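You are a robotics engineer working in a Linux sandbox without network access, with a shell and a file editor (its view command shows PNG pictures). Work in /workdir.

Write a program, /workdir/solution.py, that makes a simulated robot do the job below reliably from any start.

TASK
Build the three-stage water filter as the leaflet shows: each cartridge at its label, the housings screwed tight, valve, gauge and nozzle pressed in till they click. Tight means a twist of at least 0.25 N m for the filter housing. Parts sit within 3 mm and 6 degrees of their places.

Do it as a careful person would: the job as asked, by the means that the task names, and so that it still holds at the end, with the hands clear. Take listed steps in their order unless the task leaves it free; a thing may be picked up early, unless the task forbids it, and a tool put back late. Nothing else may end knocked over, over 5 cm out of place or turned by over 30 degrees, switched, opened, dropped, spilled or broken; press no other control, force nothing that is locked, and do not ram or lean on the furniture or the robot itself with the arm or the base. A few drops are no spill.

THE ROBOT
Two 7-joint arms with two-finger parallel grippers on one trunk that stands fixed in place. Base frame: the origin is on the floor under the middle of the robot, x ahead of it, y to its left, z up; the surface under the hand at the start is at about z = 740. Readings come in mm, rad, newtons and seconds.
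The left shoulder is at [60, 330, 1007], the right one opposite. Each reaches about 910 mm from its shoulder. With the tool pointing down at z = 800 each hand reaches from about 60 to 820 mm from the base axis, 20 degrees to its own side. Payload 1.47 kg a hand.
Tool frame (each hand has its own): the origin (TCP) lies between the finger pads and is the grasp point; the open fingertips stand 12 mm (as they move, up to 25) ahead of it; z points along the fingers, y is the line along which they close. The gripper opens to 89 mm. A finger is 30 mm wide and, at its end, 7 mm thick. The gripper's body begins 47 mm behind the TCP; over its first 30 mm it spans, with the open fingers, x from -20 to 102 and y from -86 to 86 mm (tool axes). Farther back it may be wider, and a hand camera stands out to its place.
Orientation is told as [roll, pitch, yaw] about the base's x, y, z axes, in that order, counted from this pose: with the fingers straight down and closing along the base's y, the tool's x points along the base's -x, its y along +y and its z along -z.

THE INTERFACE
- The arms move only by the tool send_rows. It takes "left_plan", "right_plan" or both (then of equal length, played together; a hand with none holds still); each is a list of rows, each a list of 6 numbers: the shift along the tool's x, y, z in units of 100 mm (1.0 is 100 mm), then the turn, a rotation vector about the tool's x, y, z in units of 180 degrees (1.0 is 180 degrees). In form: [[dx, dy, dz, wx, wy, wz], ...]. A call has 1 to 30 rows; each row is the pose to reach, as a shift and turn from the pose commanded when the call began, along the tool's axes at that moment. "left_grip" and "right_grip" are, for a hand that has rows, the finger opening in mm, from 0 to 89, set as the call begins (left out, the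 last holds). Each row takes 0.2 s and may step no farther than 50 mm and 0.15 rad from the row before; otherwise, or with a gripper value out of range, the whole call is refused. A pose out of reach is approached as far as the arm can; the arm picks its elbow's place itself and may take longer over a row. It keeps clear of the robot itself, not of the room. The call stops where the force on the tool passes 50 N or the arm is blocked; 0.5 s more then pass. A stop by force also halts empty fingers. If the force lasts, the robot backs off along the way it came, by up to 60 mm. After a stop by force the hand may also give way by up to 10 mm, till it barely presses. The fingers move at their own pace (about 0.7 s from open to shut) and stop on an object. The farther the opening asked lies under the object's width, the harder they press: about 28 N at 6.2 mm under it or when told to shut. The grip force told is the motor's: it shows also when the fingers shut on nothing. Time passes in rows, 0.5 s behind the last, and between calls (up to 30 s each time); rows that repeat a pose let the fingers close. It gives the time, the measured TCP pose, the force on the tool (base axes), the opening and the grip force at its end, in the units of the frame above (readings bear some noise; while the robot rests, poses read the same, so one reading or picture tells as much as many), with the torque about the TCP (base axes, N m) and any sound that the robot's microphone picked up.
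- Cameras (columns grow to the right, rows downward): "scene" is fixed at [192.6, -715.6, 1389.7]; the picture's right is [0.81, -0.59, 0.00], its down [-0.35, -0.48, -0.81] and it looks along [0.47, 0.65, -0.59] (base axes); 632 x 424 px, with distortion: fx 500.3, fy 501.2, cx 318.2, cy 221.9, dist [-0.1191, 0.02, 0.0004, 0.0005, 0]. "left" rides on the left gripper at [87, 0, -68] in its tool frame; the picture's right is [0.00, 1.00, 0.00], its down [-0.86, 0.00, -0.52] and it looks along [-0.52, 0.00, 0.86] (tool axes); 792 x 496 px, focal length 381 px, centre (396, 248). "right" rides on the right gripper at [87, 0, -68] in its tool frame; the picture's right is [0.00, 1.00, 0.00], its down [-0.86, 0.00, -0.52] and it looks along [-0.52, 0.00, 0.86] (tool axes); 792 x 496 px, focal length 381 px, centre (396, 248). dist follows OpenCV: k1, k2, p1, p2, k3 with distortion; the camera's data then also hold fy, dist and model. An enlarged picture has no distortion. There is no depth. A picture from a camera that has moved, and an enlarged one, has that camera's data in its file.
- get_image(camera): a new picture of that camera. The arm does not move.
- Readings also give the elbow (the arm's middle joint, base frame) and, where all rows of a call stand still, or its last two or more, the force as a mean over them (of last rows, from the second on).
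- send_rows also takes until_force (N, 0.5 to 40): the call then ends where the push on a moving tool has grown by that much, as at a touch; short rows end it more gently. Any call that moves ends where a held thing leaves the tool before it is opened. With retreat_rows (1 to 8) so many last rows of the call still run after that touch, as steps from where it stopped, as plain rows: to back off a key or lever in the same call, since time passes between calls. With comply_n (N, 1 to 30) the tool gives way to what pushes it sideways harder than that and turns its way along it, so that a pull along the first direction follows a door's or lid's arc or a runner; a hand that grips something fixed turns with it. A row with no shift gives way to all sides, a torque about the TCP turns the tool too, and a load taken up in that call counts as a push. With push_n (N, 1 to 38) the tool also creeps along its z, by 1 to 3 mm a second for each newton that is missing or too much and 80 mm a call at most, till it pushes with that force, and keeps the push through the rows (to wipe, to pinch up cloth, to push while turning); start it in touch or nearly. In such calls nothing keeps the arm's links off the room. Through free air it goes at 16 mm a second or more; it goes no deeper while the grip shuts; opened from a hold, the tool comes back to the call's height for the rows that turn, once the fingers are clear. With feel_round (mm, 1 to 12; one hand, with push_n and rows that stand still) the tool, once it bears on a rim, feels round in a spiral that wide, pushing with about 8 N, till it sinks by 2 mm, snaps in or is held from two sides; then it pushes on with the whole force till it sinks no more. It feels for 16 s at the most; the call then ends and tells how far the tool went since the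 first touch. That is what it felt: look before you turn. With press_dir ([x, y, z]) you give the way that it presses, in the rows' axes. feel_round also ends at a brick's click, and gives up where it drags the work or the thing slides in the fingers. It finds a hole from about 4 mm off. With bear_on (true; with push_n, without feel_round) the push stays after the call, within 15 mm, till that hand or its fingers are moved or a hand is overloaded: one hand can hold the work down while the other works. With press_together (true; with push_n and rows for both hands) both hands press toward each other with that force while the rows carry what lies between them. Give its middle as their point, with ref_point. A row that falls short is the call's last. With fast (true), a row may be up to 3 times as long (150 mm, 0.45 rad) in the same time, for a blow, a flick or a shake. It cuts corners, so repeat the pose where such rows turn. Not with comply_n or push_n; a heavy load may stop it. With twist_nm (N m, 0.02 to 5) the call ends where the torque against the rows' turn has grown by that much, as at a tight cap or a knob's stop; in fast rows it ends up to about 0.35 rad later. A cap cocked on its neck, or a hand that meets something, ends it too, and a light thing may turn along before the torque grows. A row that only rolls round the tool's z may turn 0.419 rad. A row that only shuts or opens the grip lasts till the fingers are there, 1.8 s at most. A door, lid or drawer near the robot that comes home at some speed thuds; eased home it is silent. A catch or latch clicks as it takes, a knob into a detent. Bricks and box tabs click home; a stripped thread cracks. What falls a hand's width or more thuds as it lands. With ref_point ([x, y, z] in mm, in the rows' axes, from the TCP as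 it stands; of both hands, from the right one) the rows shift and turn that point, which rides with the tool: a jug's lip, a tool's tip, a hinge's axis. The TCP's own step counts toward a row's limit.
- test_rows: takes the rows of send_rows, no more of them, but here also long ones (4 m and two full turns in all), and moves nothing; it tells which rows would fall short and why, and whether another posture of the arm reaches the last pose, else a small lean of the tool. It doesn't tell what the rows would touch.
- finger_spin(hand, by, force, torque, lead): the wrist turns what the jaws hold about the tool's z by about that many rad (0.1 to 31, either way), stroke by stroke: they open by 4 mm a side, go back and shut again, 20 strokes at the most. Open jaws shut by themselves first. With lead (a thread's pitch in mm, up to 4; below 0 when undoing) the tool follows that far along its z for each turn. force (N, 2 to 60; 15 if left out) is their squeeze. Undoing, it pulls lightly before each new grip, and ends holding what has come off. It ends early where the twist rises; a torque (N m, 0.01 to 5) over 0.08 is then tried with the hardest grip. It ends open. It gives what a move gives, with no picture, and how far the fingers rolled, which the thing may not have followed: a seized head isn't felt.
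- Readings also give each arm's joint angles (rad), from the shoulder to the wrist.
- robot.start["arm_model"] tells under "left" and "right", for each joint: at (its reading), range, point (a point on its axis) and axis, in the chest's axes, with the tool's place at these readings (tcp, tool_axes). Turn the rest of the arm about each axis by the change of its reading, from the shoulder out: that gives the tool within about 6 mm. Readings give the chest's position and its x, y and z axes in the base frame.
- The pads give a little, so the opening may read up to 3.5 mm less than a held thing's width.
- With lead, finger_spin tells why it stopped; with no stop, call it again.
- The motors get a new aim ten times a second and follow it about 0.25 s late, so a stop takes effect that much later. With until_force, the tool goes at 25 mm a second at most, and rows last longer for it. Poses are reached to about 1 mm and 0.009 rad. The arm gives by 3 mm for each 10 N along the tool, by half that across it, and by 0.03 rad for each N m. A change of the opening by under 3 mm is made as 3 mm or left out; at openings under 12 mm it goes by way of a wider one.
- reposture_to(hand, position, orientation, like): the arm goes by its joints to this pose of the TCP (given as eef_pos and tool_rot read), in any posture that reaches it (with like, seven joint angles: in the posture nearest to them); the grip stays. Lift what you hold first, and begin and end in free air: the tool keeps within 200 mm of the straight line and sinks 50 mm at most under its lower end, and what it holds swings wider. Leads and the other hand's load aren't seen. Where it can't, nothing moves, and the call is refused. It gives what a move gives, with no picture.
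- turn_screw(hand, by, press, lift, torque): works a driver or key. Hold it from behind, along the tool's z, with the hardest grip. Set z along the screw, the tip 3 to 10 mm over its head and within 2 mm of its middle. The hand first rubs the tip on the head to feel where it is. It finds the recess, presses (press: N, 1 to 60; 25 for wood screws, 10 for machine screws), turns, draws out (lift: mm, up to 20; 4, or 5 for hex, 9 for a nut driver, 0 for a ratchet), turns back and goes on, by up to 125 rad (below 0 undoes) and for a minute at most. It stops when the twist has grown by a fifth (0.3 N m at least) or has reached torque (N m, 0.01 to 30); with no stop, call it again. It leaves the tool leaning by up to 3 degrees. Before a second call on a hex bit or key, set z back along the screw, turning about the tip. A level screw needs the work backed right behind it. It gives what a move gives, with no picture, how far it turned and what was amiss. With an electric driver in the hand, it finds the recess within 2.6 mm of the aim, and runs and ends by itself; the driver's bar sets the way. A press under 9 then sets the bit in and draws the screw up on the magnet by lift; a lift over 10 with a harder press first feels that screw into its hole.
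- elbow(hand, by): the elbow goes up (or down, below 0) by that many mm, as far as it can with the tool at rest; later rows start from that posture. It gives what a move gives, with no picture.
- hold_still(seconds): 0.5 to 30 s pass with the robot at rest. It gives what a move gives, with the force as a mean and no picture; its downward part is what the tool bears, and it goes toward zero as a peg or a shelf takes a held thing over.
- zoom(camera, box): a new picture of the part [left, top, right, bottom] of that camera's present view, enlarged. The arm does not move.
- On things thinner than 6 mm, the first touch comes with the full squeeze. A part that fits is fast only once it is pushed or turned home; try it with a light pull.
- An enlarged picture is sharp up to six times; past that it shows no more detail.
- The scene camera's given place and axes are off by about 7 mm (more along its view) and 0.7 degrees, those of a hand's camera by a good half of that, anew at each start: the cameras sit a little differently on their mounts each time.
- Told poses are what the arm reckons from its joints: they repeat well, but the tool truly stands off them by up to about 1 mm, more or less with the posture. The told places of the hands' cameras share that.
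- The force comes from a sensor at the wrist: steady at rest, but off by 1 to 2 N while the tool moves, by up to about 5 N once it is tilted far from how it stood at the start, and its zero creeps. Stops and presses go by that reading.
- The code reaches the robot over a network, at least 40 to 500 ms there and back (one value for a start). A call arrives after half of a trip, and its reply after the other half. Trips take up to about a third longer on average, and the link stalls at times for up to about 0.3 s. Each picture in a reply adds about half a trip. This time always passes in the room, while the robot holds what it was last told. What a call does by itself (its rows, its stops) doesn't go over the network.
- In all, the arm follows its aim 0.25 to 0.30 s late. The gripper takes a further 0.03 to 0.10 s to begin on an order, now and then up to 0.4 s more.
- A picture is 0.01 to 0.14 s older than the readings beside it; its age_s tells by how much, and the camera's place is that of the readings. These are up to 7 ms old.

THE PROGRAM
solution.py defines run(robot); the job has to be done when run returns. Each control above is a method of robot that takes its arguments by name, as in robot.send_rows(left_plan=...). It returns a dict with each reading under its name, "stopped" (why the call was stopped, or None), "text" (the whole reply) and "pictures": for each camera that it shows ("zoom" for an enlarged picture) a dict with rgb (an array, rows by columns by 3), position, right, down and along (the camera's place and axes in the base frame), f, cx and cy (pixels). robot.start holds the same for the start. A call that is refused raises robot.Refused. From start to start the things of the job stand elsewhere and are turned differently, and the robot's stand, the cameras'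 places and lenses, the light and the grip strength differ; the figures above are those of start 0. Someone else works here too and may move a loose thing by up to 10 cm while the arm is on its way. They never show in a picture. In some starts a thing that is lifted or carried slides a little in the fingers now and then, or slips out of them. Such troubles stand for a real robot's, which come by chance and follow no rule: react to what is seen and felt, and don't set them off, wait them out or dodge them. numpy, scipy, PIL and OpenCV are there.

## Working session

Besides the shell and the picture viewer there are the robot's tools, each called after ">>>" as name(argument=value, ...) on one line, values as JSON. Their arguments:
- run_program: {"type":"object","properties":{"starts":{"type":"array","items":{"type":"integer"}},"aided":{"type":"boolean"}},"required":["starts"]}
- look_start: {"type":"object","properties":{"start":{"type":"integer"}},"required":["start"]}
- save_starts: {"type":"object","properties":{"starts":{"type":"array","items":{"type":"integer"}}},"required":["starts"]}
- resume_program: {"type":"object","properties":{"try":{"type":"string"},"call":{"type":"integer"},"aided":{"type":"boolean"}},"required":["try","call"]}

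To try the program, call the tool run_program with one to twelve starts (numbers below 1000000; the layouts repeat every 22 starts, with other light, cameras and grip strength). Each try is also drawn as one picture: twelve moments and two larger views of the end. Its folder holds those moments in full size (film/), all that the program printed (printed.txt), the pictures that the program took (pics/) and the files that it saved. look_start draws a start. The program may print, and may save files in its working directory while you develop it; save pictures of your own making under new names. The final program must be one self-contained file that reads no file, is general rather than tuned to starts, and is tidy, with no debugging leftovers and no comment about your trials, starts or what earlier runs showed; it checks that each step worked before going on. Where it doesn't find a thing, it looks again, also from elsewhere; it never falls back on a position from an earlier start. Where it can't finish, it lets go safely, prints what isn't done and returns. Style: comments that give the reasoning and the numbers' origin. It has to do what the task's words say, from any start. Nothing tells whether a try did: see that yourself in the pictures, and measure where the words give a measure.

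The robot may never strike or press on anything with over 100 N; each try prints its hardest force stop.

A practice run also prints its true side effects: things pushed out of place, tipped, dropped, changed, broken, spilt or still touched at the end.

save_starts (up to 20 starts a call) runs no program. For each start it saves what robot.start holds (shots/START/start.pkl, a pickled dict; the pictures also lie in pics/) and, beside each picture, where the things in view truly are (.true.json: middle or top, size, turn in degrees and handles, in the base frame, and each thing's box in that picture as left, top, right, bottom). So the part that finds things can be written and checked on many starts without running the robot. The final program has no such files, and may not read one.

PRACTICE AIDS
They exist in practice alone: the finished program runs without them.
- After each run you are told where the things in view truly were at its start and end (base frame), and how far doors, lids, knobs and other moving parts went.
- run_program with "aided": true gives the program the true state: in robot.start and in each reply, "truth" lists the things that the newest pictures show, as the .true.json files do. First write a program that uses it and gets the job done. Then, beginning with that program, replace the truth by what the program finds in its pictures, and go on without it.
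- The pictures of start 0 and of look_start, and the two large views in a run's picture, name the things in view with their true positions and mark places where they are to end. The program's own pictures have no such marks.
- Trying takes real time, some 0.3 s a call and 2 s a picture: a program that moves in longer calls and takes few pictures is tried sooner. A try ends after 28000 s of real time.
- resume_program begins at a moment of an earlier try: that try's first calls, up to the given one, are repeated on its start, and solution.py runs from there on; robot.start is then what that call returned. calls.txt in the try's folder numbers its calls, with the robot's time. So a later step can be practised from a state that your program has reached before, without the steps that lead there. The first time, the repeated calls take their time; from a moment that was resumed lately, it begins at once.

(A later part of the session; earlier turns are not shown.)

View /workdir/v/sc1.png

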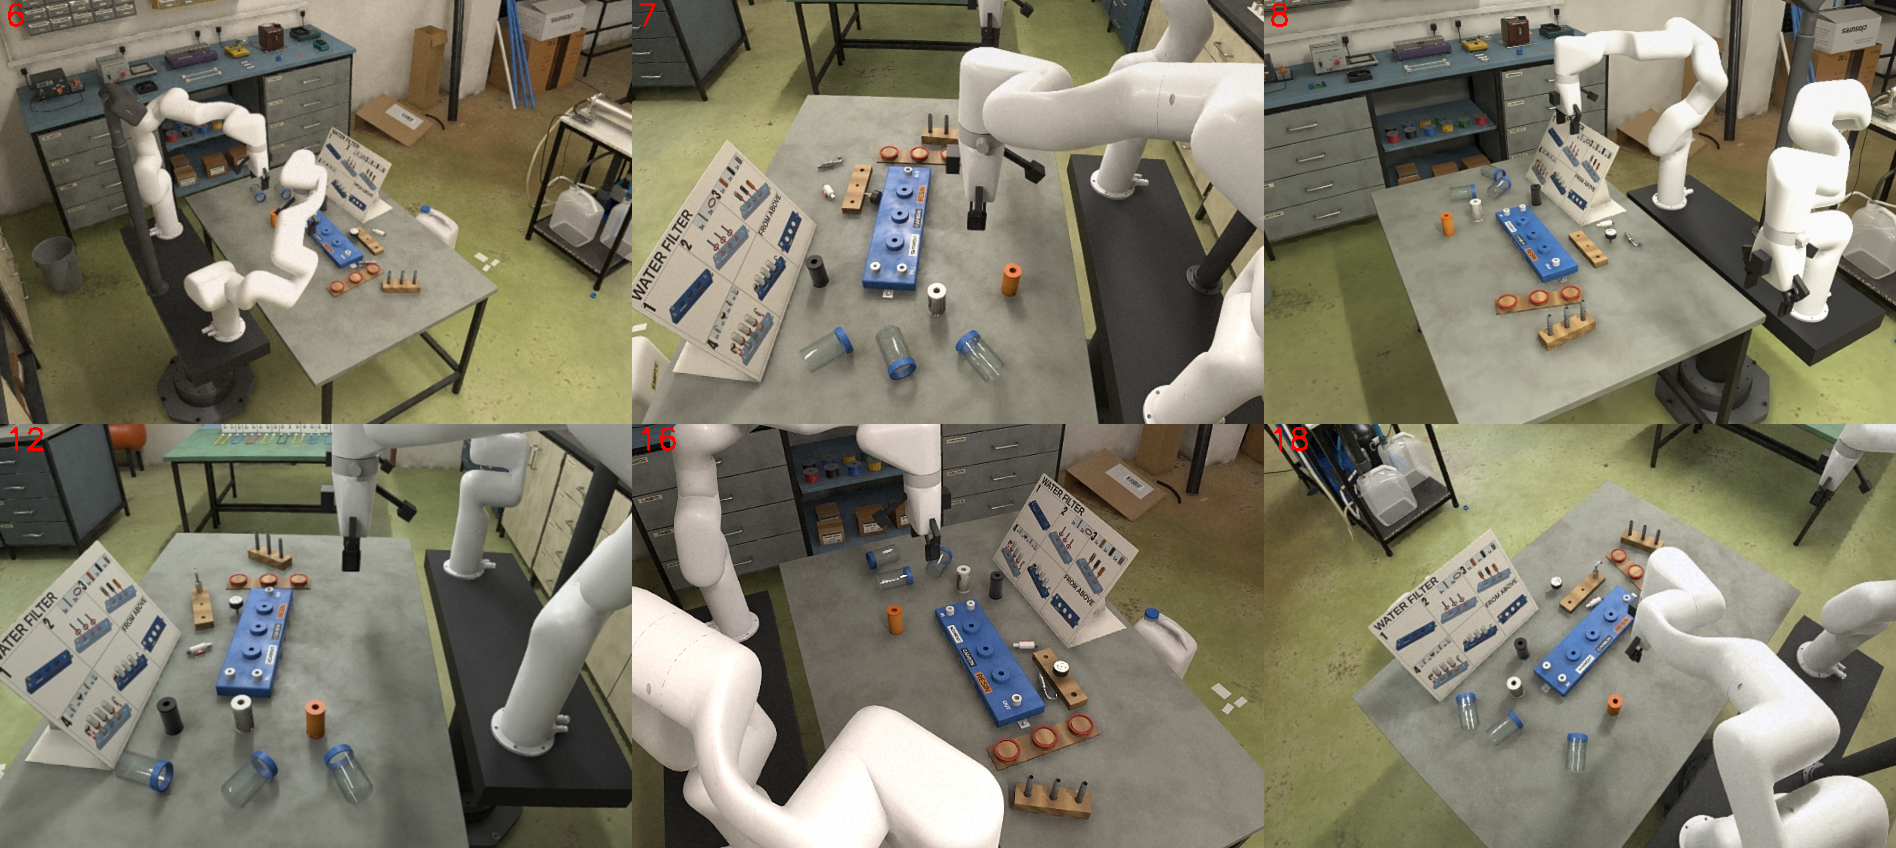

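View /workdir/v/h.png

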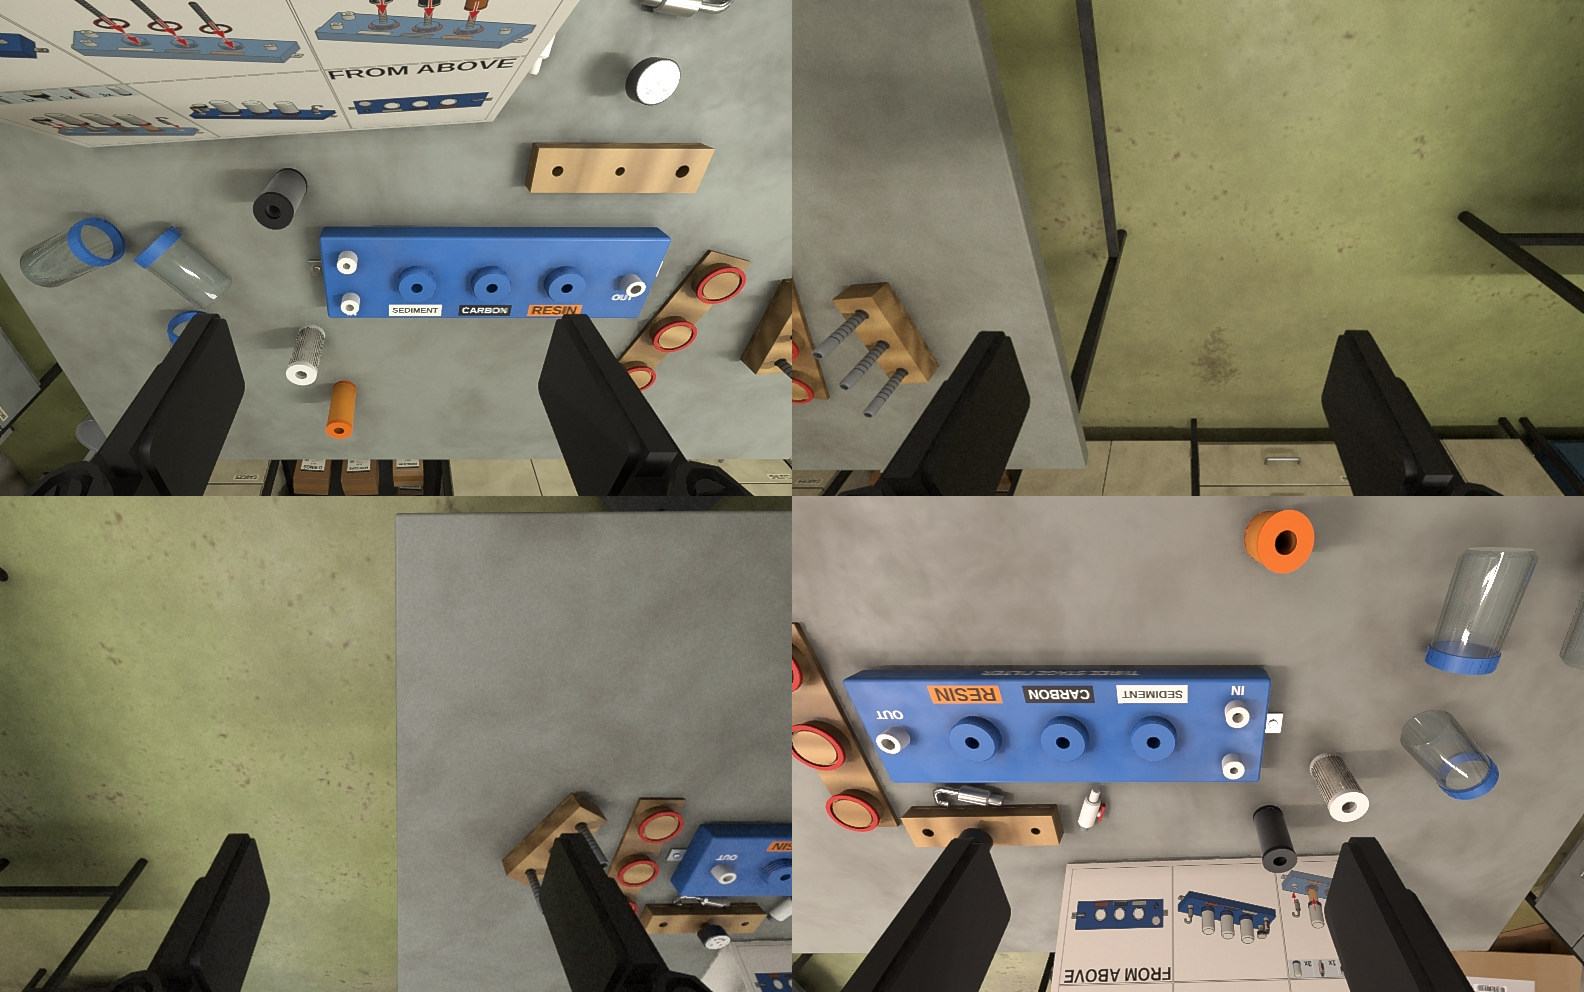

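View /workdir/runs/003_start3/pics/000_scene.png

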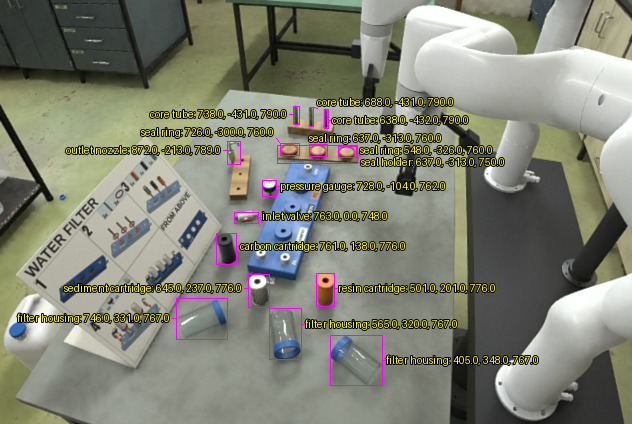

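```bash
cd /workdir; mkdir -p dev; cat > dev/lib0.py <<'E'
import numpy as np, cv2, math, pickle
from scipy.spatial.transform import Rotation as Rot
R0=np.diag([-1.,1,-1])
def rpy2R(r): return Rot.from_euler('xyz',r).as_matrix()@R0
def R2rpy(R): return Rot.from_matrix(R@R0.T).as_euler('xyz')
def rv(v): return Rot.from_rotvec(v).as_matrix()
def Rz(a): return rv([0,0,a])
def Ry(a): return rv([0,a,0])
def Rx(a): return rv([a,0,0])
class Bot:
    def __init__(s,robot):
        s.r=robot; s.last=robot.start
    def pose(s,h): return np.array(s.last[h+'_eef_pos']),rpy2R(s.last[h+'_tool_rot'])
    def go(s,h,p,R,step=40,astep=0.13,grip=None,**kw):
        while True:
            p0,Ra=s.pose(h)
            d=Ra.T@(np.array(p,float)-p0); w=Rot.from_matrix(Ra.T@R).as_rotvec()
            n=max(1,int(math.ceil(max(np.linalg.norm(d)/step,np.linalg.norm(w)/astep))))
            rows=[list(d*(i/n)/100)+list(w*(i/n)/math.pi) for i in range(1,min(n,30)+1)]
            a={h+'_plan':[[float(x) for x in r] for r in rows]}
            if grip is not None: a[h+'_grip']=grip
            s.last=s.r.send_rows(**a,**kw)
            if s.last['stopped']: print('STOP',s.last['stopped'])
            if n<=30 or s.last['stopped']: return s.last
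E
cat > dev/e1.py <<'E'
def run(robot):
    b=Bot(robot)
    r=robot.zoom(camera='scene',box=[280,35,460,210]); print(r['text']); print(r['pictures'].keys(), {k:(v if k!='rgb' else v.shape) for k,v in r['pictures']['zoom'].items()})
    r=b.go('left',[620,140,1050],Ry(-0.45)@R0)
    print(r['text']); print(r.keys(), r['pictures'].keys())
    r=robot.get_image(camera='left'); print(r['text'])
    for box in ([130,100,400,270],[380,100,650,270],[130,250,400,420],[380,250,650,420]):
        r=robot.zoom(camera='left',box=box)
    print({k:(v if k!='rgb' else v.shape) for k,v in r['pictures']['zoom'].items()})
    print([m for m in dir(robot) if not m.startswith('_')])
E
cat dev/lib0.py dev/e1.py > solution.py
```

```text
(no output)
```

>>> run_program(starts=[0], aided=true)

```text
start 0: the program ran to its end; ended at 5 s after 7 calls; force stops 0; side effects: none; picture: runs/004_start0/film.png
truly, at the start (base frame, mm): seal ring middle [507.0, -322.0, 760.0], turned -82.0 degrees; core tube middle [540.0, -414.0, 790.0], turned -103.0 degrees; sediment cartridge middle [763.0, 261.0, 776.0], turned -169.0 degrees; seal ring middle [596.0, -309.0, 760.0], turned -82.0 degrees; core tube middle [588.0, -425.0, 790.0], turned -103.0 degrees; carbon cartridge middle [810.0, 196.0, 776.0], turned -28.0 degrees; seal ring middle [685.0, -296.0, 760.0], turned -82.0 degrees; core tube middle [637.0, -436.0, 790.0], turned -103.0 degrees; resin cartridge middle [635.0, 271.0, 776.0], turned -55.0 degrees; filter housing middle [549.0, 388.0, 767.0], turned 31.0 degrees; filter housing middle [526.0, 243.0, 787.0], turned -114.0 degrees; filter housing middle [735.0, 376.0, 767.0], turned 156.0 degrees; inlet valve middle [786.0, 50.0, 748.0], turned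 143.0 degrees; pressure gauge middle [884.0, -150.0, 762.0], turned -117.0 degrees; outlet nozzle middle [886.0, -254.0, 747.0], turned -96.0 degrees; seal holder middle [596.0, -309.0, 750.0], turned -82.0 degrees
truly, at the end (base frame, mm): seal ring middle [507.0, -322.0, 760.0], turned -82.0 degrees; core tube middle [540.0, -414.0, 790.0], turned -103.0 degrees; sediment cartridge middle [763.0, 261.0, 776.0], turned -169.0 degrees; seal ring middle [596.0, -309.0, 760.0], turned -82.0 degrees; core tube middle [588.0, -425.0, 790.0], turned -103.0 degrees; carbon cartridge middle [810.0, 196.0, 776.0], turned -28.0 degrees; seal ring middle [685.0, -296.0, 760.0], turned -82.0 degrees; core tube middle [637.0, -436.0, 790.0], turned -103.0 degrees; resin cartridge middle [635.0, 271.0, 776.0], turned -55.0 degrees; filter housing middle [549.0, 388.0, 767.0], turned 31.0 degrees; filter housing middle [526.0, 243.0, 787.0], turned -114.0 degrees; filter housing middle [735.0, 376.0, 767.0], turned 156.0 degrees; inlet valve middle [786.0, 50.0, 748.0], turned 143.0 degrees; pressure gauge middle [884.0, -150.0, 762.0], turned -117.0 degrees; outlet nozzle middle [886.0, -254.0, 747.0], turned -96.0 degrees; seal holder middle [596.0, -309.0, 750.0], turned -82.0 degrees
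2.34 times; it has an f, cx and cy of its own
dict_keys(['zoom']) {'position': array([ 192.6, -715.6, 1389.7]), 'right': array([ 0.8095, -0.5871,  0.    ]), 'down': array([-0.3467, -0.478 , -0.807 ]), 'along': array([ 0.4738,  0.6533, -0.5905]), 'f': 1172.6, 'cx': 190.9, 'cy': 449.2, 'age_s': 0.078, 'rgb': (421, 632, 3)}
time: 2.1
left_eef_pos: [619.7, 140.3, 1050.7]
left_tool_rot: [0.002, -0.447, -0.004]
left_wrist_force: [1.0, -1.3, -0.6]
left_ft_torque: [0.18, 0.06, 0.1]
left_grip_width: 88.9
left_grip_force: 0.1
left_joint angles: [0.049, 0.079, 0.337, 1.862, -0.262, 0.803, -2.621]
left_elbow: [132.0, 308.9, 1295.1]
right_eef_pos: [411.0, -211.8, 1063.5]
right_tool_rot: [-0.002, 0.0, 0.0]
right_wrist_force: [0.1, 0.1, 0.2]
right_ft_torque: [-0.02, 0.02, 0.0]
right_grip_width: 88.9
right_grip_force: 0.1
right_joint angles: [1.381, -0.588, -0.794, 2.108, -0.41, 1.478, -2.424]
right_elbow: [72.0, -467.0, 1270.9]
left joints allow a turn about the tool's z of: [0.349, -5.585]
chest position: [0.1, 0.0, 1007.0]
chest axes: [[1.0, 0.0, 0.0], [0.0, 1.0, 0.0001], [0.0, -0.0001, 1.0]]
dict_keys(['stopped', 'text', 'time', 'left_eef_pos', 'left_tool_rot', 'left_wrist_force', 'left_ft_torque', 'left_grip_width', 'left_grip_force', 'left_joint angles', 'left_elbow', 'right_eef_pos', 'right_tool_rot', 'right_wrist_force', 'right_ft_torque', 'right_grip_width', 'right_grip_force', 'right_joint angles', 'right_elbow', "left joints allow a turn about the tool's z of", 'chest position', 'chest axes', 'truth', 'pictures']) dict_keys([])
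taken
{'position': array([ 512.4,  140. , 1073.7]), 'right': array([0.0024, 1.    , 0.0024]), 'down': array([ 0.5471, -0.0033,  0.8371]), 'along': array([ 8.371e-01, -7.000e-04, -5.471e-01]), 'f': 1112.2, 'cx': 48.8, 'cy': -5.8, 'age_s': 0.019, 'rgb': (496, 792, 3)}
['Refused', 'start']
```

```bash
cd /workdir; ls -R runs/004_start0 | head -60; cat runs/004_start0/calls.txt
```

```text
runs/004_start0:
calls.txt
film
film.png
pics
printed.txt
solution.py

runs/004_start0/film:
00_0s.png
01_0s.png
02_0s.png
03_0s.png
04_0s.png
05_0s.png
06_5s.png
07_5s.png
08_5s.png
09_5s.png
10_5s.png
11_5s.png

runs/004_start0/pics:
000_left.json
000_left.png
000_right.json
000_right.png
000_scene.json
000_scene.png
001_zoom.json
001_zoom.png
003_left.json
003_left.png
004_zoom.json
004_zoom.png
005_zoom.json
005_zoom.png
006_zoom.json
006_zoom.png
007_zoom.json
007_zoom.png
1 0.2 s zoom
2 2.1 s send_rows
3 2.4 s get_image
4 2.9 s zoom
5 3.4 s zoom
6 3.8 s zoom
7 4.3 s zoom
```

View /workdir/runs/004_start0/pics/003_left.png

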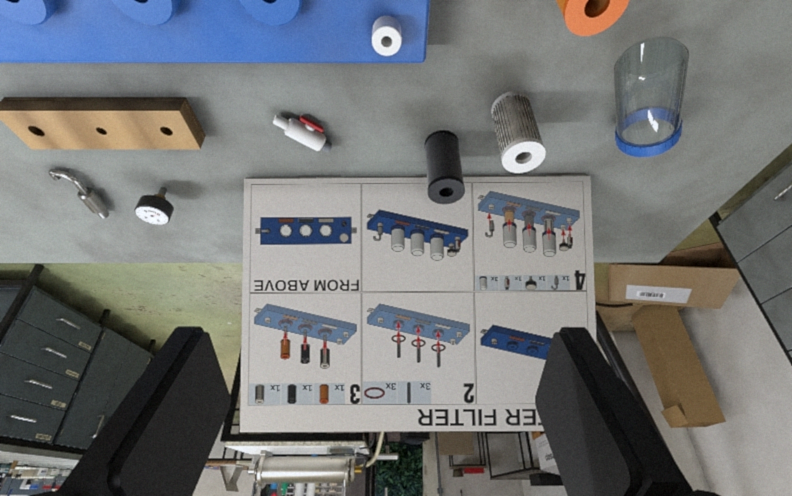

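```bash
cd /workdir; python3 -c "
import cv2,numpy as np
a=[cv2.imread(f'runs/004_start0/pics/00{i}_zoom.png') for i in (4,5,6,7)]
cv2.imwrite('v/a.png',np.vstack([np.hstack(a[:2]),np.hstack(a[2:])])[::-1,::-1])"
```

```text
(no output)
```

View /workdir/v/a.png

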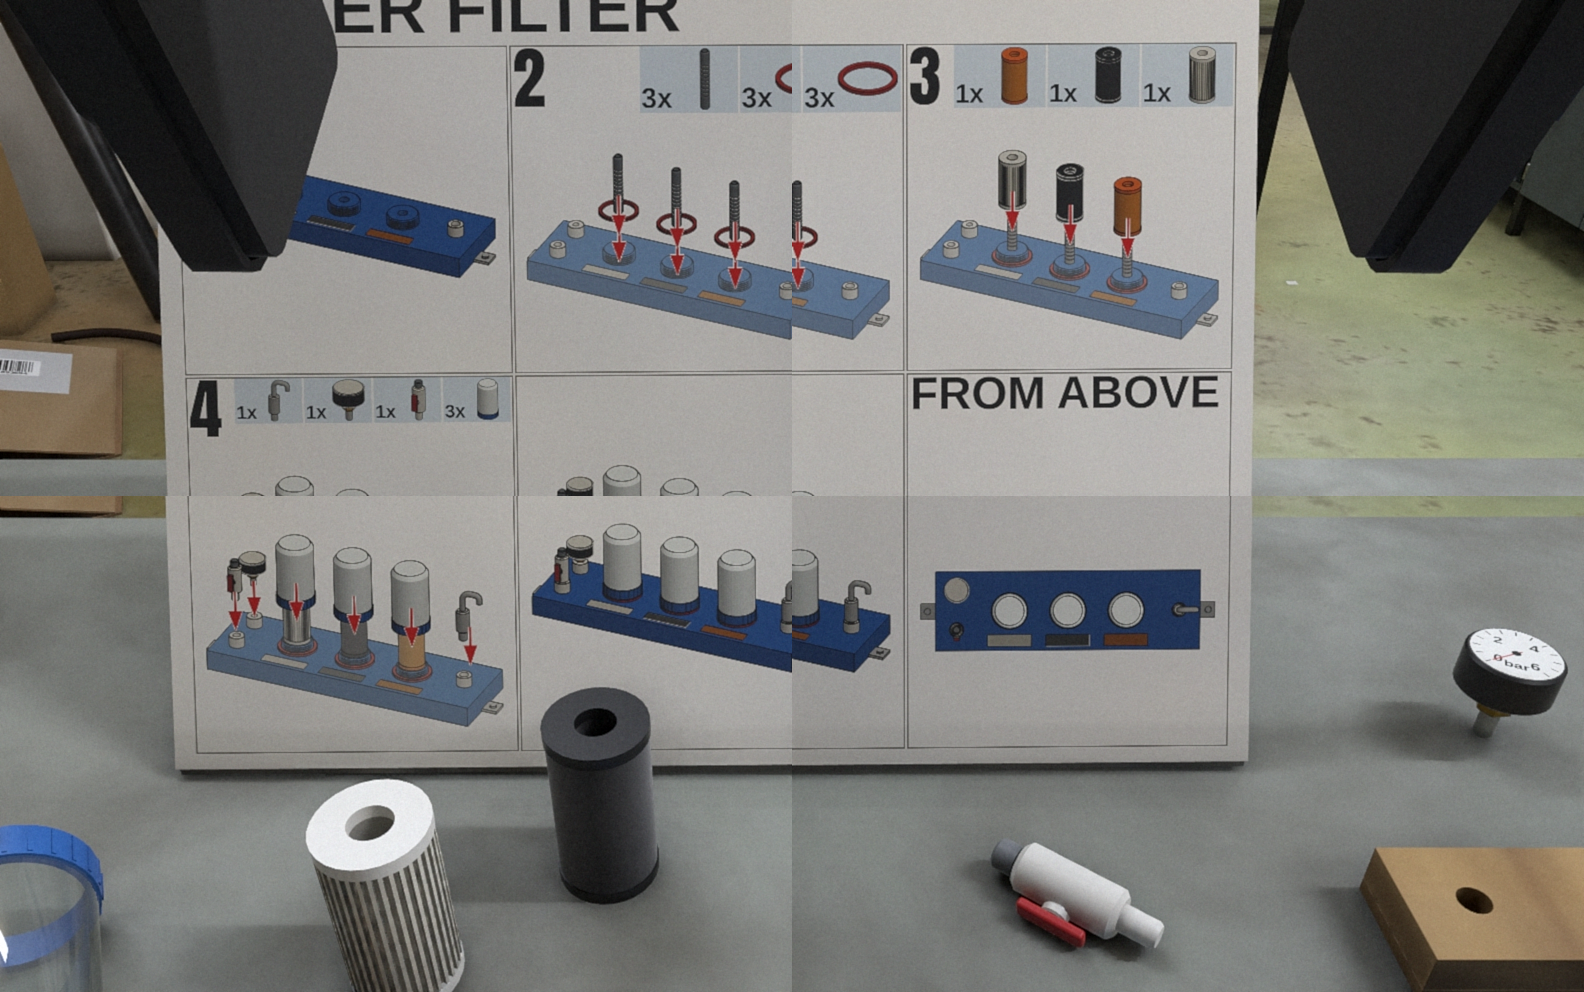

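View /workdir/runs/004_start0/film.png

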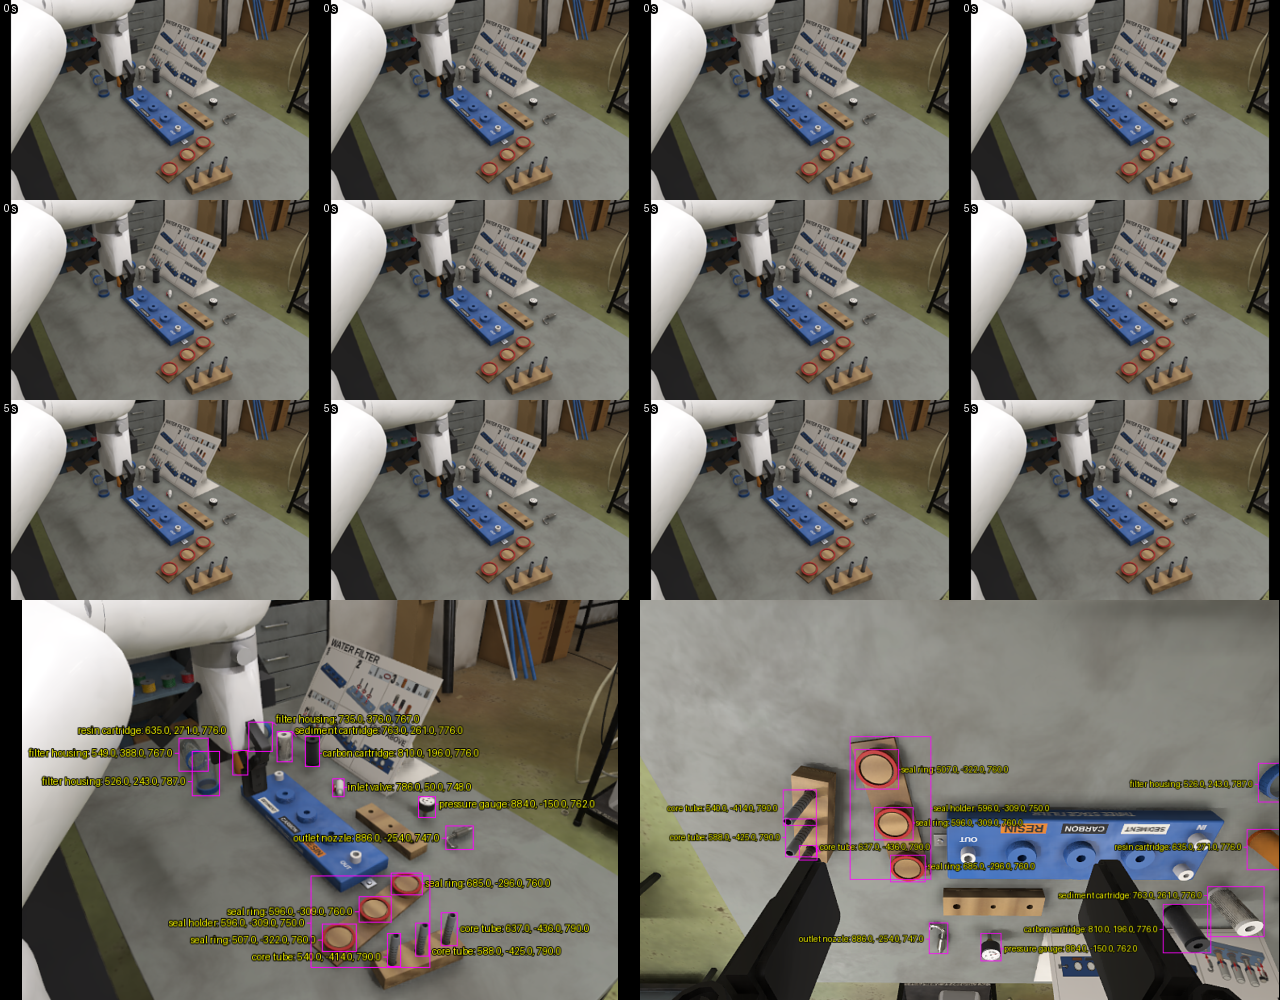

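```bash
cd /workdir; cat > dev/kin0.py <<'E'
CAM_P=np.array([86.6,0,-67.6]); 
_a=math.radians(31.2)
CAM_R=np.array([[0,1,0],[-math.cos(_a),0,-math.sin(_a)],[-math.sin(_a),0,math.cos(_a)]]).T
class Arm:
    def __init__(s,m,chest):
        s.at=np.array(m['at']); s.rng=np.array(m['range']); s.pt=np.array(m['point'])+chest
        s.ax=np.array(m['axis']); s.ax/=np.linalg.norm(s.ax,axis=1)[:,None]
        s.tcp=np.array(m['tcp'])+chest; u,_,v=np.linalg.svd(np.array(m['tool_axes']).T); s.Rt=u@v
    def fk(s,q):
        R=np.eye(3); t=np.zeros(3); P=[];A=[]
        for i in range(7):
            P.append(R@s.pt[i]+t); A.append(R@s.ax[i])
            Ri=rv(s.ax[i]*(q[i]-s.at[i])); t=t+R@(s.pt[i]-Ri@s.pt[i]); R=R@Ri
        return R@s.tcp+t,R@s.Rt,np.array(P),np.array(A)
    def ik(s,p,R,q0,it=60):
        q=np.array(q0,float)
        for _ in range(it):
            pp,RR,P,A=s.fk(q)
            e=np.r_[(p-pp)/300,Rot.from_matrix(R@RR.T).as_rotvec()]
            if np.linalg.norm(e)<1e-3: return q
            J=np.vstack([np.cross(A,pp-P).T/300,A.T])
            dq=J.T@np.linalg.solve(J@J.T+1e-3*np.eye(6),e)
            q=q+dq*min(1,0.4/np.abs(dq).max())
            q[6]=(q[6]+np.pi)%(2*np.pi)-np.pi
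            q[:6]=np.clip(q[:6],s.rng[:6,0]+.05,s.rng[:6,1]-.05)
        return None
def look_pose(target,dist,az,el,roll=0):
    # camera stands at azimuth az (seen from the target), elevation el
    d=np.array([math.cos(el)*math.cos(az),math.cos(el)*math.sin(az),math.sin(el)])
    along=-d; right=np.array([math.sin(az),-math.cos(az),0]); down=np.cross(along,right)
    Rc=np.stack([right,down,along],1)@Rz(roll)
    R=Rc@CAM_R.T
    return np.array(target)+d*dist-R@CAM_P,R
E
cat > dev/e1.py <<'E'
def run(robot):
    b=Bot(robot); st=robot.start
    arms={h:Arm(st['arm_model'][h],np.array(st['chest position'])) for h in('left','right')}
    log=[]
    def view(h,tg,dist,az,el,roll=0,z=None,name='',full=False):
        p,R=look_pose(tg,dist,math.radians(az),math.radians(el),math.radians(roll))
        q=arms[h].ik(p,R,b.last[h+'_joint angles'])
        if q is None or abs(q[6])>3.0: print('no ik',name,q); return
        t0=b.last['time']
        try: b.last=robot.reposture_to(hand=h,position=[float(x) for x in p],orientation=[float(x) for x in R2rpy(R)],like=[float(x) for x in q])
        except robot.Refused as e: print('refused',name,e); return
        print(name,np.round(p),'dt',round(b.last['time']-t0,1),'dq',np.round(np.array(b.last[h+'_joint angles'])-q,2),'dp',np.round(b.pose(h)[0]-p,1),b.last['stopped'])
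        if full or not z:
            r=robot.get_image(camera=h); log.append((name,h,r['pictures'][h],r[h+'_eef_pos'],r[h+'_tool_rot'],r[h+'_joint angles']))
        if z:
            r=robot.zoom(camera=h,box=[int(396-396/z),int(248-248/z),int(396+396/z),int(248+248/z)]); log.append((name,h,r['pictures']['zoom'],r[h+'_eef_pos'],r[h+'_tool_rot'],r[h+'_joint angles']))
    b.go('right',[300,-450,1100],R0)
    M=[660,20,770]
    for az,el,roll in [(180,90,0),(180,60,0),(120,60,0),(90,65,0),(60,75,0),(150,45,0),(180,80,-60),(180,80,60),(180,80,-120),(180,80,120),(180,80,180)]:
        view('left',M,330,az,el,roll,name=f'M{az}_{el}_{roll}')
    view('left',[660,100,775],250,180,30,z=4,name='boss side')
    view('left',[660,100,775],250,180,88,z=4,name='boss top')
    view('left',[660,180,775],250,150,30,z=3,name='port side')
    view('left',[660,180,775],250,180,88,z=3,name='port top')
    view('left',[786,50,748],260,160,70,z=5,name='valve')
    view('left',[549,388,767],260,121,60,z=3,name='housing lying')
    view('left',[549,388,767],260,211,35,z=3,name='housing lying')
    view('left',[526,243,787],260,200,30,z=2.5,name='housing standing')
    view('left',[735,376,767],260,156,40,z=3,name='housing lying2')
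    view('left',[635,271,776],260,180,50,z=3,name='resin')
    view('left',[900,170,850],380,180,30,z=6,name='leaflet',full=True)
    b.go('left',[300,450,1100],R0)
    view('right',[596,-309,758],250,180,85,z=5,name='ring top')
    view('right',[507,-322,758],250,150,20,z=5,name='ring side')
    view('right',[588,-425,790],280,250,25,z=2.5,name='tubes')
    view('right',[588,-425,790],280,180,85,z=2.5,name='tubes top')
    view('right',[886,-254,747],280,186,70,z=5,name='nozzle')
    view('right',[884,-150,762],280,200,25,z=5,name='gauge')
    view('right',[884,-150,762],280,200,70,z=5,name='gauge')
    view('right',[790,-110,762],280,200,60,z=2,name='block')
    view('right',[660,-130,775],250,200,60,z=4,name='out port')
    pickle.dump(log,open('log.pkl','wb'))
E
cat dev/lib0.py dev/kin0.py dev/e1.py > solution.py
```

```text
(no output)
```

>>> run_program(starts=[0])

```text
start 0: the program crashed; ended at 4 s after 3 calls; force stops 0; side effects: none; picture: runs/005_start0/film.png
truly, at the start (base frame, mm): seal ring middle [507.0, -322.0, 760.0], turned -82.0 degrees; core tube middle [540.0, -414.0, 790.0], turned -103.0 degrees; sediment cartridge middle [763.0, 261.0, 776.0], turned -169.0 degrees; seal ring middle [596.0, -309.0, 760.0], turned -82.0 degrees; core tube middle [588.0, -425.0, 790.0], turned -103.0 degrees; carbon cartridge middle [810.0, 196.0, 776.0], turned -28.0 degrees; seal ring middle [685.0, -296.0, 760.0], turned -82.0 degrees; core tube middle [637.0, -436.0, 790.0], turned -103.0 degrees; resin cartridge middle [635.0, 271.0, 776.0], turned -55.0 degrees; filter housing middle [549.0, 388.0, 767.0], turned 31.0 degrees; filter housing middle [526.0, 243.0, 787.0], turned -114.0 degrees; filter housing middle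 [735.0, 376.0, 767.0], turned 156.0 degrees; inlet valve middle [786.0, 50.0, 748.0], turned 143.0 degrees; pressure gauge middle [884.0, -150.0, 762.0], turned -117.0 degrees; outlet nozzle middle [886.0, -254.0, 747.0], turned -96.0 degrees; seal holder middle [596.0, -309.0, 750.0], turned -82.0 degrees
truly, at the end (base frame, mm): seal ring middle [507.0, -322.0, 760.0], turned -82.0 degrees; core tube middle [540.0, -414.0, 790.0], turned -103.0 degrees; sediment cartridge middle [763.0, 261.0, 776.0], turned -169.0 degrees; seal ring middle [596.0, -309.0, 760.0], turned -82.0 degrees; core tube middle [588.0, -425.0, 790.0], turned -103.0 degrees; carbon cartridge middle [810.0, 196.0, 776.0], turned -28.0 degrees; seal ring middle [685.0, -296.0, 760.0], turned -82.0 degrees; core tube middle [637.0, -436.0, 790.0], turned -103.0 degrees; resin cartridge middle [635.0, 271.0, 776.0], turned -55.0 degrees; filter housing middle [526.0, 243.0, 787.0], turned -114.0 degrees; filter housing middle [735.0, 376.0, 767.0], turned 156.0 degrees; inlet valve middle [786.0, 50.0, 748.0], turned 143.0 degrees; pressure gauge middle [884.0, -150.0, 762.0], turned -117.0 degrees; outlet nozzle middle [886.0, -254.0, 747.0], turned -96.0 degrees; fitting block middle [775.0, -150.0, 751.0], turned 180.0 degrees; seal holder middle [596.0, -309.0, 750.0], turned -82.0 degrees
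no ik M180_90_0 None
M180_60_0 [580.  20. 986.] dt 1.6 dq [ 0.02 -0.01 -0.03  0.    0.02 -0.   -0.01] dp [ 0.  -0.6  0.2] None
Traceback (most recent call last):
  File "solution.py", line 77, in run
    view('left',M,330,az,el,roll,name=f'M{az}_{el}_{roll}')
    ~~~~^^^^^^^^^^^^^^^^^^^^^^^^^^^^^^^^^^^^^^^^^^^^^^^^^^^
  File "solution.py", line 71, in view
    r=robot.get_image(camera=h); log.append((name,h,r['pictures'][h],r[h+'_eef_pos'],r[h+'_tool_rot'],r[h+'_joint angles']))
                                                                     ~^^^^^^^^^^^^^^
KeyError: 'left_eef_pos'
```

```bash
cd /workdir; sed -i "s/r\[h+'_eef_pos'\],r\[h+'_tool_rot'\],r\[h+'_joint angles'\]/b.last[h+'_eef_pos'],b.last[h+'_tool_rot'],b.last[h+'_joint angles']/g" dev/e1.py
python3 - <<'E'
s=open('/workdir/dev/e1.py').read()
s=s.replace("""        p,R=look_pose(tg,dist,math.radians(az),math.radians(el),math.radians(roll))
        q=arms[h].ik(p,R,b.last[h+'_joint angles'])
        if q is None or abs(q[6])>3.0: print('no ik',name,q); return
""","""        for dr in (0,30,-30,60,-60,90,-90,130,-130,180):
            p,R=look_pose(tg,dist,math.radians(az),math.radians(el),math.radians(roll+dr))
            q=arms[h].ik(p,R,arms[h].at) if p[2]>850 and R[2,2]<-0.1 else None
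            if q is not None and abs(q[6])<3.0: break
        else: print('no ik',name,q); return
""")
s=s.replace("250,180,30,z=4","300,180,35,z=5").replace("250,150,30,z=3","300,150,35,z=4").replace("260,200,30,z=2.5","300,200,35,z=2.5").replace("250,150,20,z=5","320,200,28,z=6").replace("280,250,25,z=2.5","320,250,25,z=2.5").replace("280,200,25,z=5","320,200,28,z=6").replace("260,211,35","300,211,35")
s=s.replace("        t0=b.last['time']\n","        t0=b.last['time']\n        if b.pose(h)[0][2]<950: b.go(h,b.pose(h)[0]+[-30,0,100],b.pose(h)[1])\n")
open('/workdir/dev/e1.py','w').write(s)
E
cat dev/lib0.py dev/kin0.py dev/e1.py > solution.py
```

```text
(no output)
```

>>> run_program(starts=[0], aided=true)

```text
start 0: the program ran to its end; ended at 182 s after 80 calls; force stops 0; side effects: none; picture: runs/006_start0/film.png
truly, at the start (base frame, mm): seal ring middle [507.0, -322.0, 760.0], turned -82.0 degrees; core tube middle [540.0, -414.0, 790.0], turned -103.0 degrees; sediment cartridge middle [763.0, 261.0, 776.0], turned -169.0 degrees; seal ring middle [596.0, -309.0, 760.0], turned -82.0 degrees; core tube middle [588.0, -425.0, 790.0], turned -103.0 degrees; carbon cartridge middle [810.0, 196.0, 776.0], turned -28.0 degrees; seal ring middle [685.0, -296.0, 760.0], turned -82.0 degrees; core tube middle [637.0, -436.0, 790.0], turned -103.0 degrees; resin cartridge middle [635.0, 271.0, 776.0], turned -55.0 degrees; filter housing middle [549.0, 388.0, 767.0], turned 31.0 degrees; filter housing middle [526.0, 243.0, 787.0], turned -114.0 degrees; filter housing middle [735.0, 376.0, 767.0], turned 156.0 degrees; inlet valve middle [786.0, 50.0, 748.0], turned 143.0 degrees; pressure gauge middle [884.0, -150.0, 762.0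], turned -117.0 degrees; outlet nozzle middle [886.0, -254.0, 747.0], turned -96.0 degrees; seal holder middle [596.0, -309.0, 750.0], turned -82.0 degrees
truly, at the end (base frame, mm): seal ring middle [507.0, -322.0, 760.0], turned -82.0 degrees; core tube middle [540.0, -414.0, 790.0], turned -103.0 degrees; sediment cartridge middle [763.0, 261.0, 776.0], turned -169.0 degrees; seal ring middle [596.0, -309.0, 760.0], turned -82.0 degrees; core tube middle [588.0, -425.0, 790.0], turned -103.0 degrees; carbon cartridge middle [810.0, 196.0, 776.0], turned -28.0 degrees; seal ring middle [685.0, -296.0, 760.0], turned -82.0 degrees; core tube middle [637.0, -436.0, 790.0], turned -103.0 degrees; resin cartridge middle [635.0, 271.0, 776.0], turned -55.0 degrees; filter housing middle [549.0, 388.0, 767.0], turned 31.0 degrees; filter housing middle [526.0, 243.0, 787.0], turned -114.0 degrees; filter housing middle [735.0, 376.0, 767.0], turned 156.0 degrees; inlet valve middle [786.0, 50.0, 748.0], turned 143.0 degrees; pressure gauge middle [884.0, -150.0, 762.0], turned -117.0 degrees; outlet nozzle middle [886.0, -254.0, 747.0], turned -96.0 degrees; fitting block middle [775.0, -150.0, 751.0], turned 180.0 degrees
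-0.02  0.01  0.01] dp [0.4 0.  0.2] None
M180_80_-120 [601.  54. 990.] dt 5.1 dq [-0.07  0.01  0.07 -0.   -0.03  0.    0.02] dp [ 0.2 -0.2 -0.2] None
M180_80_120 [601. -14. 990.] dt 5.2 dq [-0.    0.01  0.01 -0.01 -0.01  0.01  0.  ] dp [-0.2 -0.2 -0.6] None
M180_80_180 [582.  20. 987.] dt 2.9 dq [-0.01 -0.    0.02  0.   -0.01  0.    0.01] dp [-0.8 -0.  -0.2] None
boss side [521. 100. 920.] dt 5.6 dq [-0.17  0.    0.17  0.   -0.01 -0.    0.01] dp [ 0.   0.3 -0.1] None
boss top [674. 134. 923.] dt 4.6 dq [-0.02  0.01  0.04  0.   -0.03 -0.    0.01] dp [-0.1  0.3 -1. ] None
port side [539. 250. 920.] dt 8.1 dq [ 0.04  0.   -0.04 -0.   -0.02 -0.    0.02] dp [ 0.2 -0.1 -0.1] None
port top [674. 214. 923.] dt 8.3 dq [-0.03  0.01  0.06  0.   -0.03 -0.01  0.02] dp [ 0.3 -0.4 -0.3] None
valve [722.  32. 896.] dt 7.9 dq [ 0.03 -0.01 -0.06 -0.    0.05 -0.02 -0.01] dp [-0.1 -0.2  0.2] None
housing lying [526. 426. 923.] dt 4.9 dq [-0.01  0.    0.01 -0.   -0.   -0.   -0.  ] dp [ 1.2 -0.9  0.2] None
housing lying [430. 316. 912.] dt 8.5 dq [ 0.05  0.01 -0.06 -0.01 -0.06  0.01  0.04] dp [ 0.1 -0.5  0. ] None
housing standing [395. 195. 932.] dt 3.5 dq [ 0.01  0.   -0.01  0.   -0.01 -0.    0.01] dp [ 0.   0.  -0.4] None
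housing lying2 [648. 415. 898.] dt 8.3 dq [ 0.04  0.   -0.04 -0.01  0.02  0.01 -0.01] dp [ 0.2  0.2 -0.7] None
resin [564. 271. 922.] dt 9.1 dq [-0.16  0.01  0.16 -0.   -0.03  0.    0.02] dp [ 0.4  0.3 -0.5] None
leaflet [ 679.  170. 1022.] dt 3.7 dq [-0.02  0.    0.02 -0.   -0.01  0.    0.  ] dp [ 0.  -0.4 -1.1] None
ring top [ 622. -309.  908.] dt 3.1 dq [-0.02 -0.04  0.08 -0.02 -0.07  0.03  0.03] dp [ 0.   0.5 -0.7] None
ring side [ 348. -401.  890.] dt 6.4 dq [-0.01  0.03 -0.    0.01  0.01 -0.03 -0.01] dp [ 0.1  0.1 -0.7] None
tubes [ 526. -595.  917.] dt 8.5 dq [-0.01  0.05 -0.04  0.01  0.05 -0.04 -0.03] dp [-0.5 -0.3 -0.4] None
tubes top [ 606. -445.  970.] dt 8.1 dq [-0.02 -0.03  0.08 -0.01 -0.06  0.02  0.03] dp [ 0.2 -0.1 -0.6] None
nozzle [ 822. -221.  914.] dt 7.6 dq [ 0.01  0.01 -0.05  0.    0.05 -0.   -0.01] dp [-0.4 -0.4  0.7] None
gauge [ 721. -209.  899.] dt 8.1 dq [-0.05 -0.05  0.07 -0.01 -0.09  0.04  0.05] dp [0.4 0.4 0.3] None
gauge [ 814. -134.  929.] dt 8.2 dq [ 0.    0.02 -0.04 -0.02  0.04  0.01 -0.01] dp [ 0.4 -0.3  0.1] None
block [ 728. -112.  932.] dt 4.1 dq [ 0.   -0.01  0.01  0.02 -0.01 -0.02  0.  ] dp [-0.7 -0.2  0.8] None
out port [ 623. -144.  922.] dt 5.0 dq [-0.02 -0.01  0.03  0.01 -0.02 -0.01  0.01] dp [-0.4 -0.3 -0.9] None
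```

```bash
cd /workdir; ls runs/006_start0; cat > dev/sheet.py <<'E'
import cv2,numpy as np,pickle,sys
def sheet(ims,out,cols=2,scale=1,labels=None):
    ims=[cv2.resize(i,None,fx=scale,fy=scale,interpolation=cv2.INTER_AREA) if scale!=1 else i.copy() for i in ims]
    H=max(i.shape[0] for i in ims);W=max(i.shape[1] for i in ims)
    rows=(len(ims)+cols-1)//cols
    S=np.zeros((rows*H,cols*W,3),np.uint8)
    for k,i in enumerate(ims):
        if labels: cv2.putText(i,str(labels[k]),(4,16),0,0.55,(0,255,255),1,cv2.LINE_AA)
        S[k//cols*H:k//cols*H+i.shape[0],k%cols*W:k%cols*W+i.shape[1]]=i
    cv2.imwrite(out,S)
E
python3 - <<'E'
import sys; sys.path.insert(0,'/workdir/dev')
from sheet import *
L=pickle.load(open('/workdir/runs/006_start0/log.pkl','rb'))
for i,l in enumerate(L): print(i,l[0],l[2]['f'],end='; ')
im=[np.ascontiguousarray(l[2]['rgb'][...,::-1]) for l in L]
sheet(im[11:17],'/workdir/v/a.png',labels=range(11,17))
sheet(im[17:21]+im[23:25],'/workdir/v/b.png',labels=[17,18,19,20,23,24])
sheet(im[25:31],'/workdir/v/c.png',labels=range(25,31))
E
```

```text
calls.txt
film
film.png
log.pkl
pics
printed.txt
solution.py
0 M180_90_0 381.2; 1 M180_60_0 381.2; 2 M120_60_0 381.2; 3 M90_65_0 381.2; 4 M60_75_0 381.2; 5 M180_80_-60 381.2; 6 M180_80_60 381.2; 7 M180_80_-120 381.2; 8 M180_80_120 381.2; 9 M180_80_180 381.2; 10 boss side 1898.8; 11 boss top 1524.8; 12 port side 1524.8; 13 port top 1143.6; 14 valve 1898.8; 15 housing lying 1143.6; 16 housing lying 1143.6; 17 housing standing 950.1; 18 housing lying2 1143.6; 19 resin 1143.6; 20 leaflet 381.2; 21 leaflet 2278.0; 22 ring top 1898.8; 23 ring side 2278.0; 24 tubes 950.1; 25 tubes top 950.1; 26 nozzle 1898.8; 27 gauge 2278.0; 28 gauge 1898.8; 29 block 762.4; 30 out port 1524.8; 
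```

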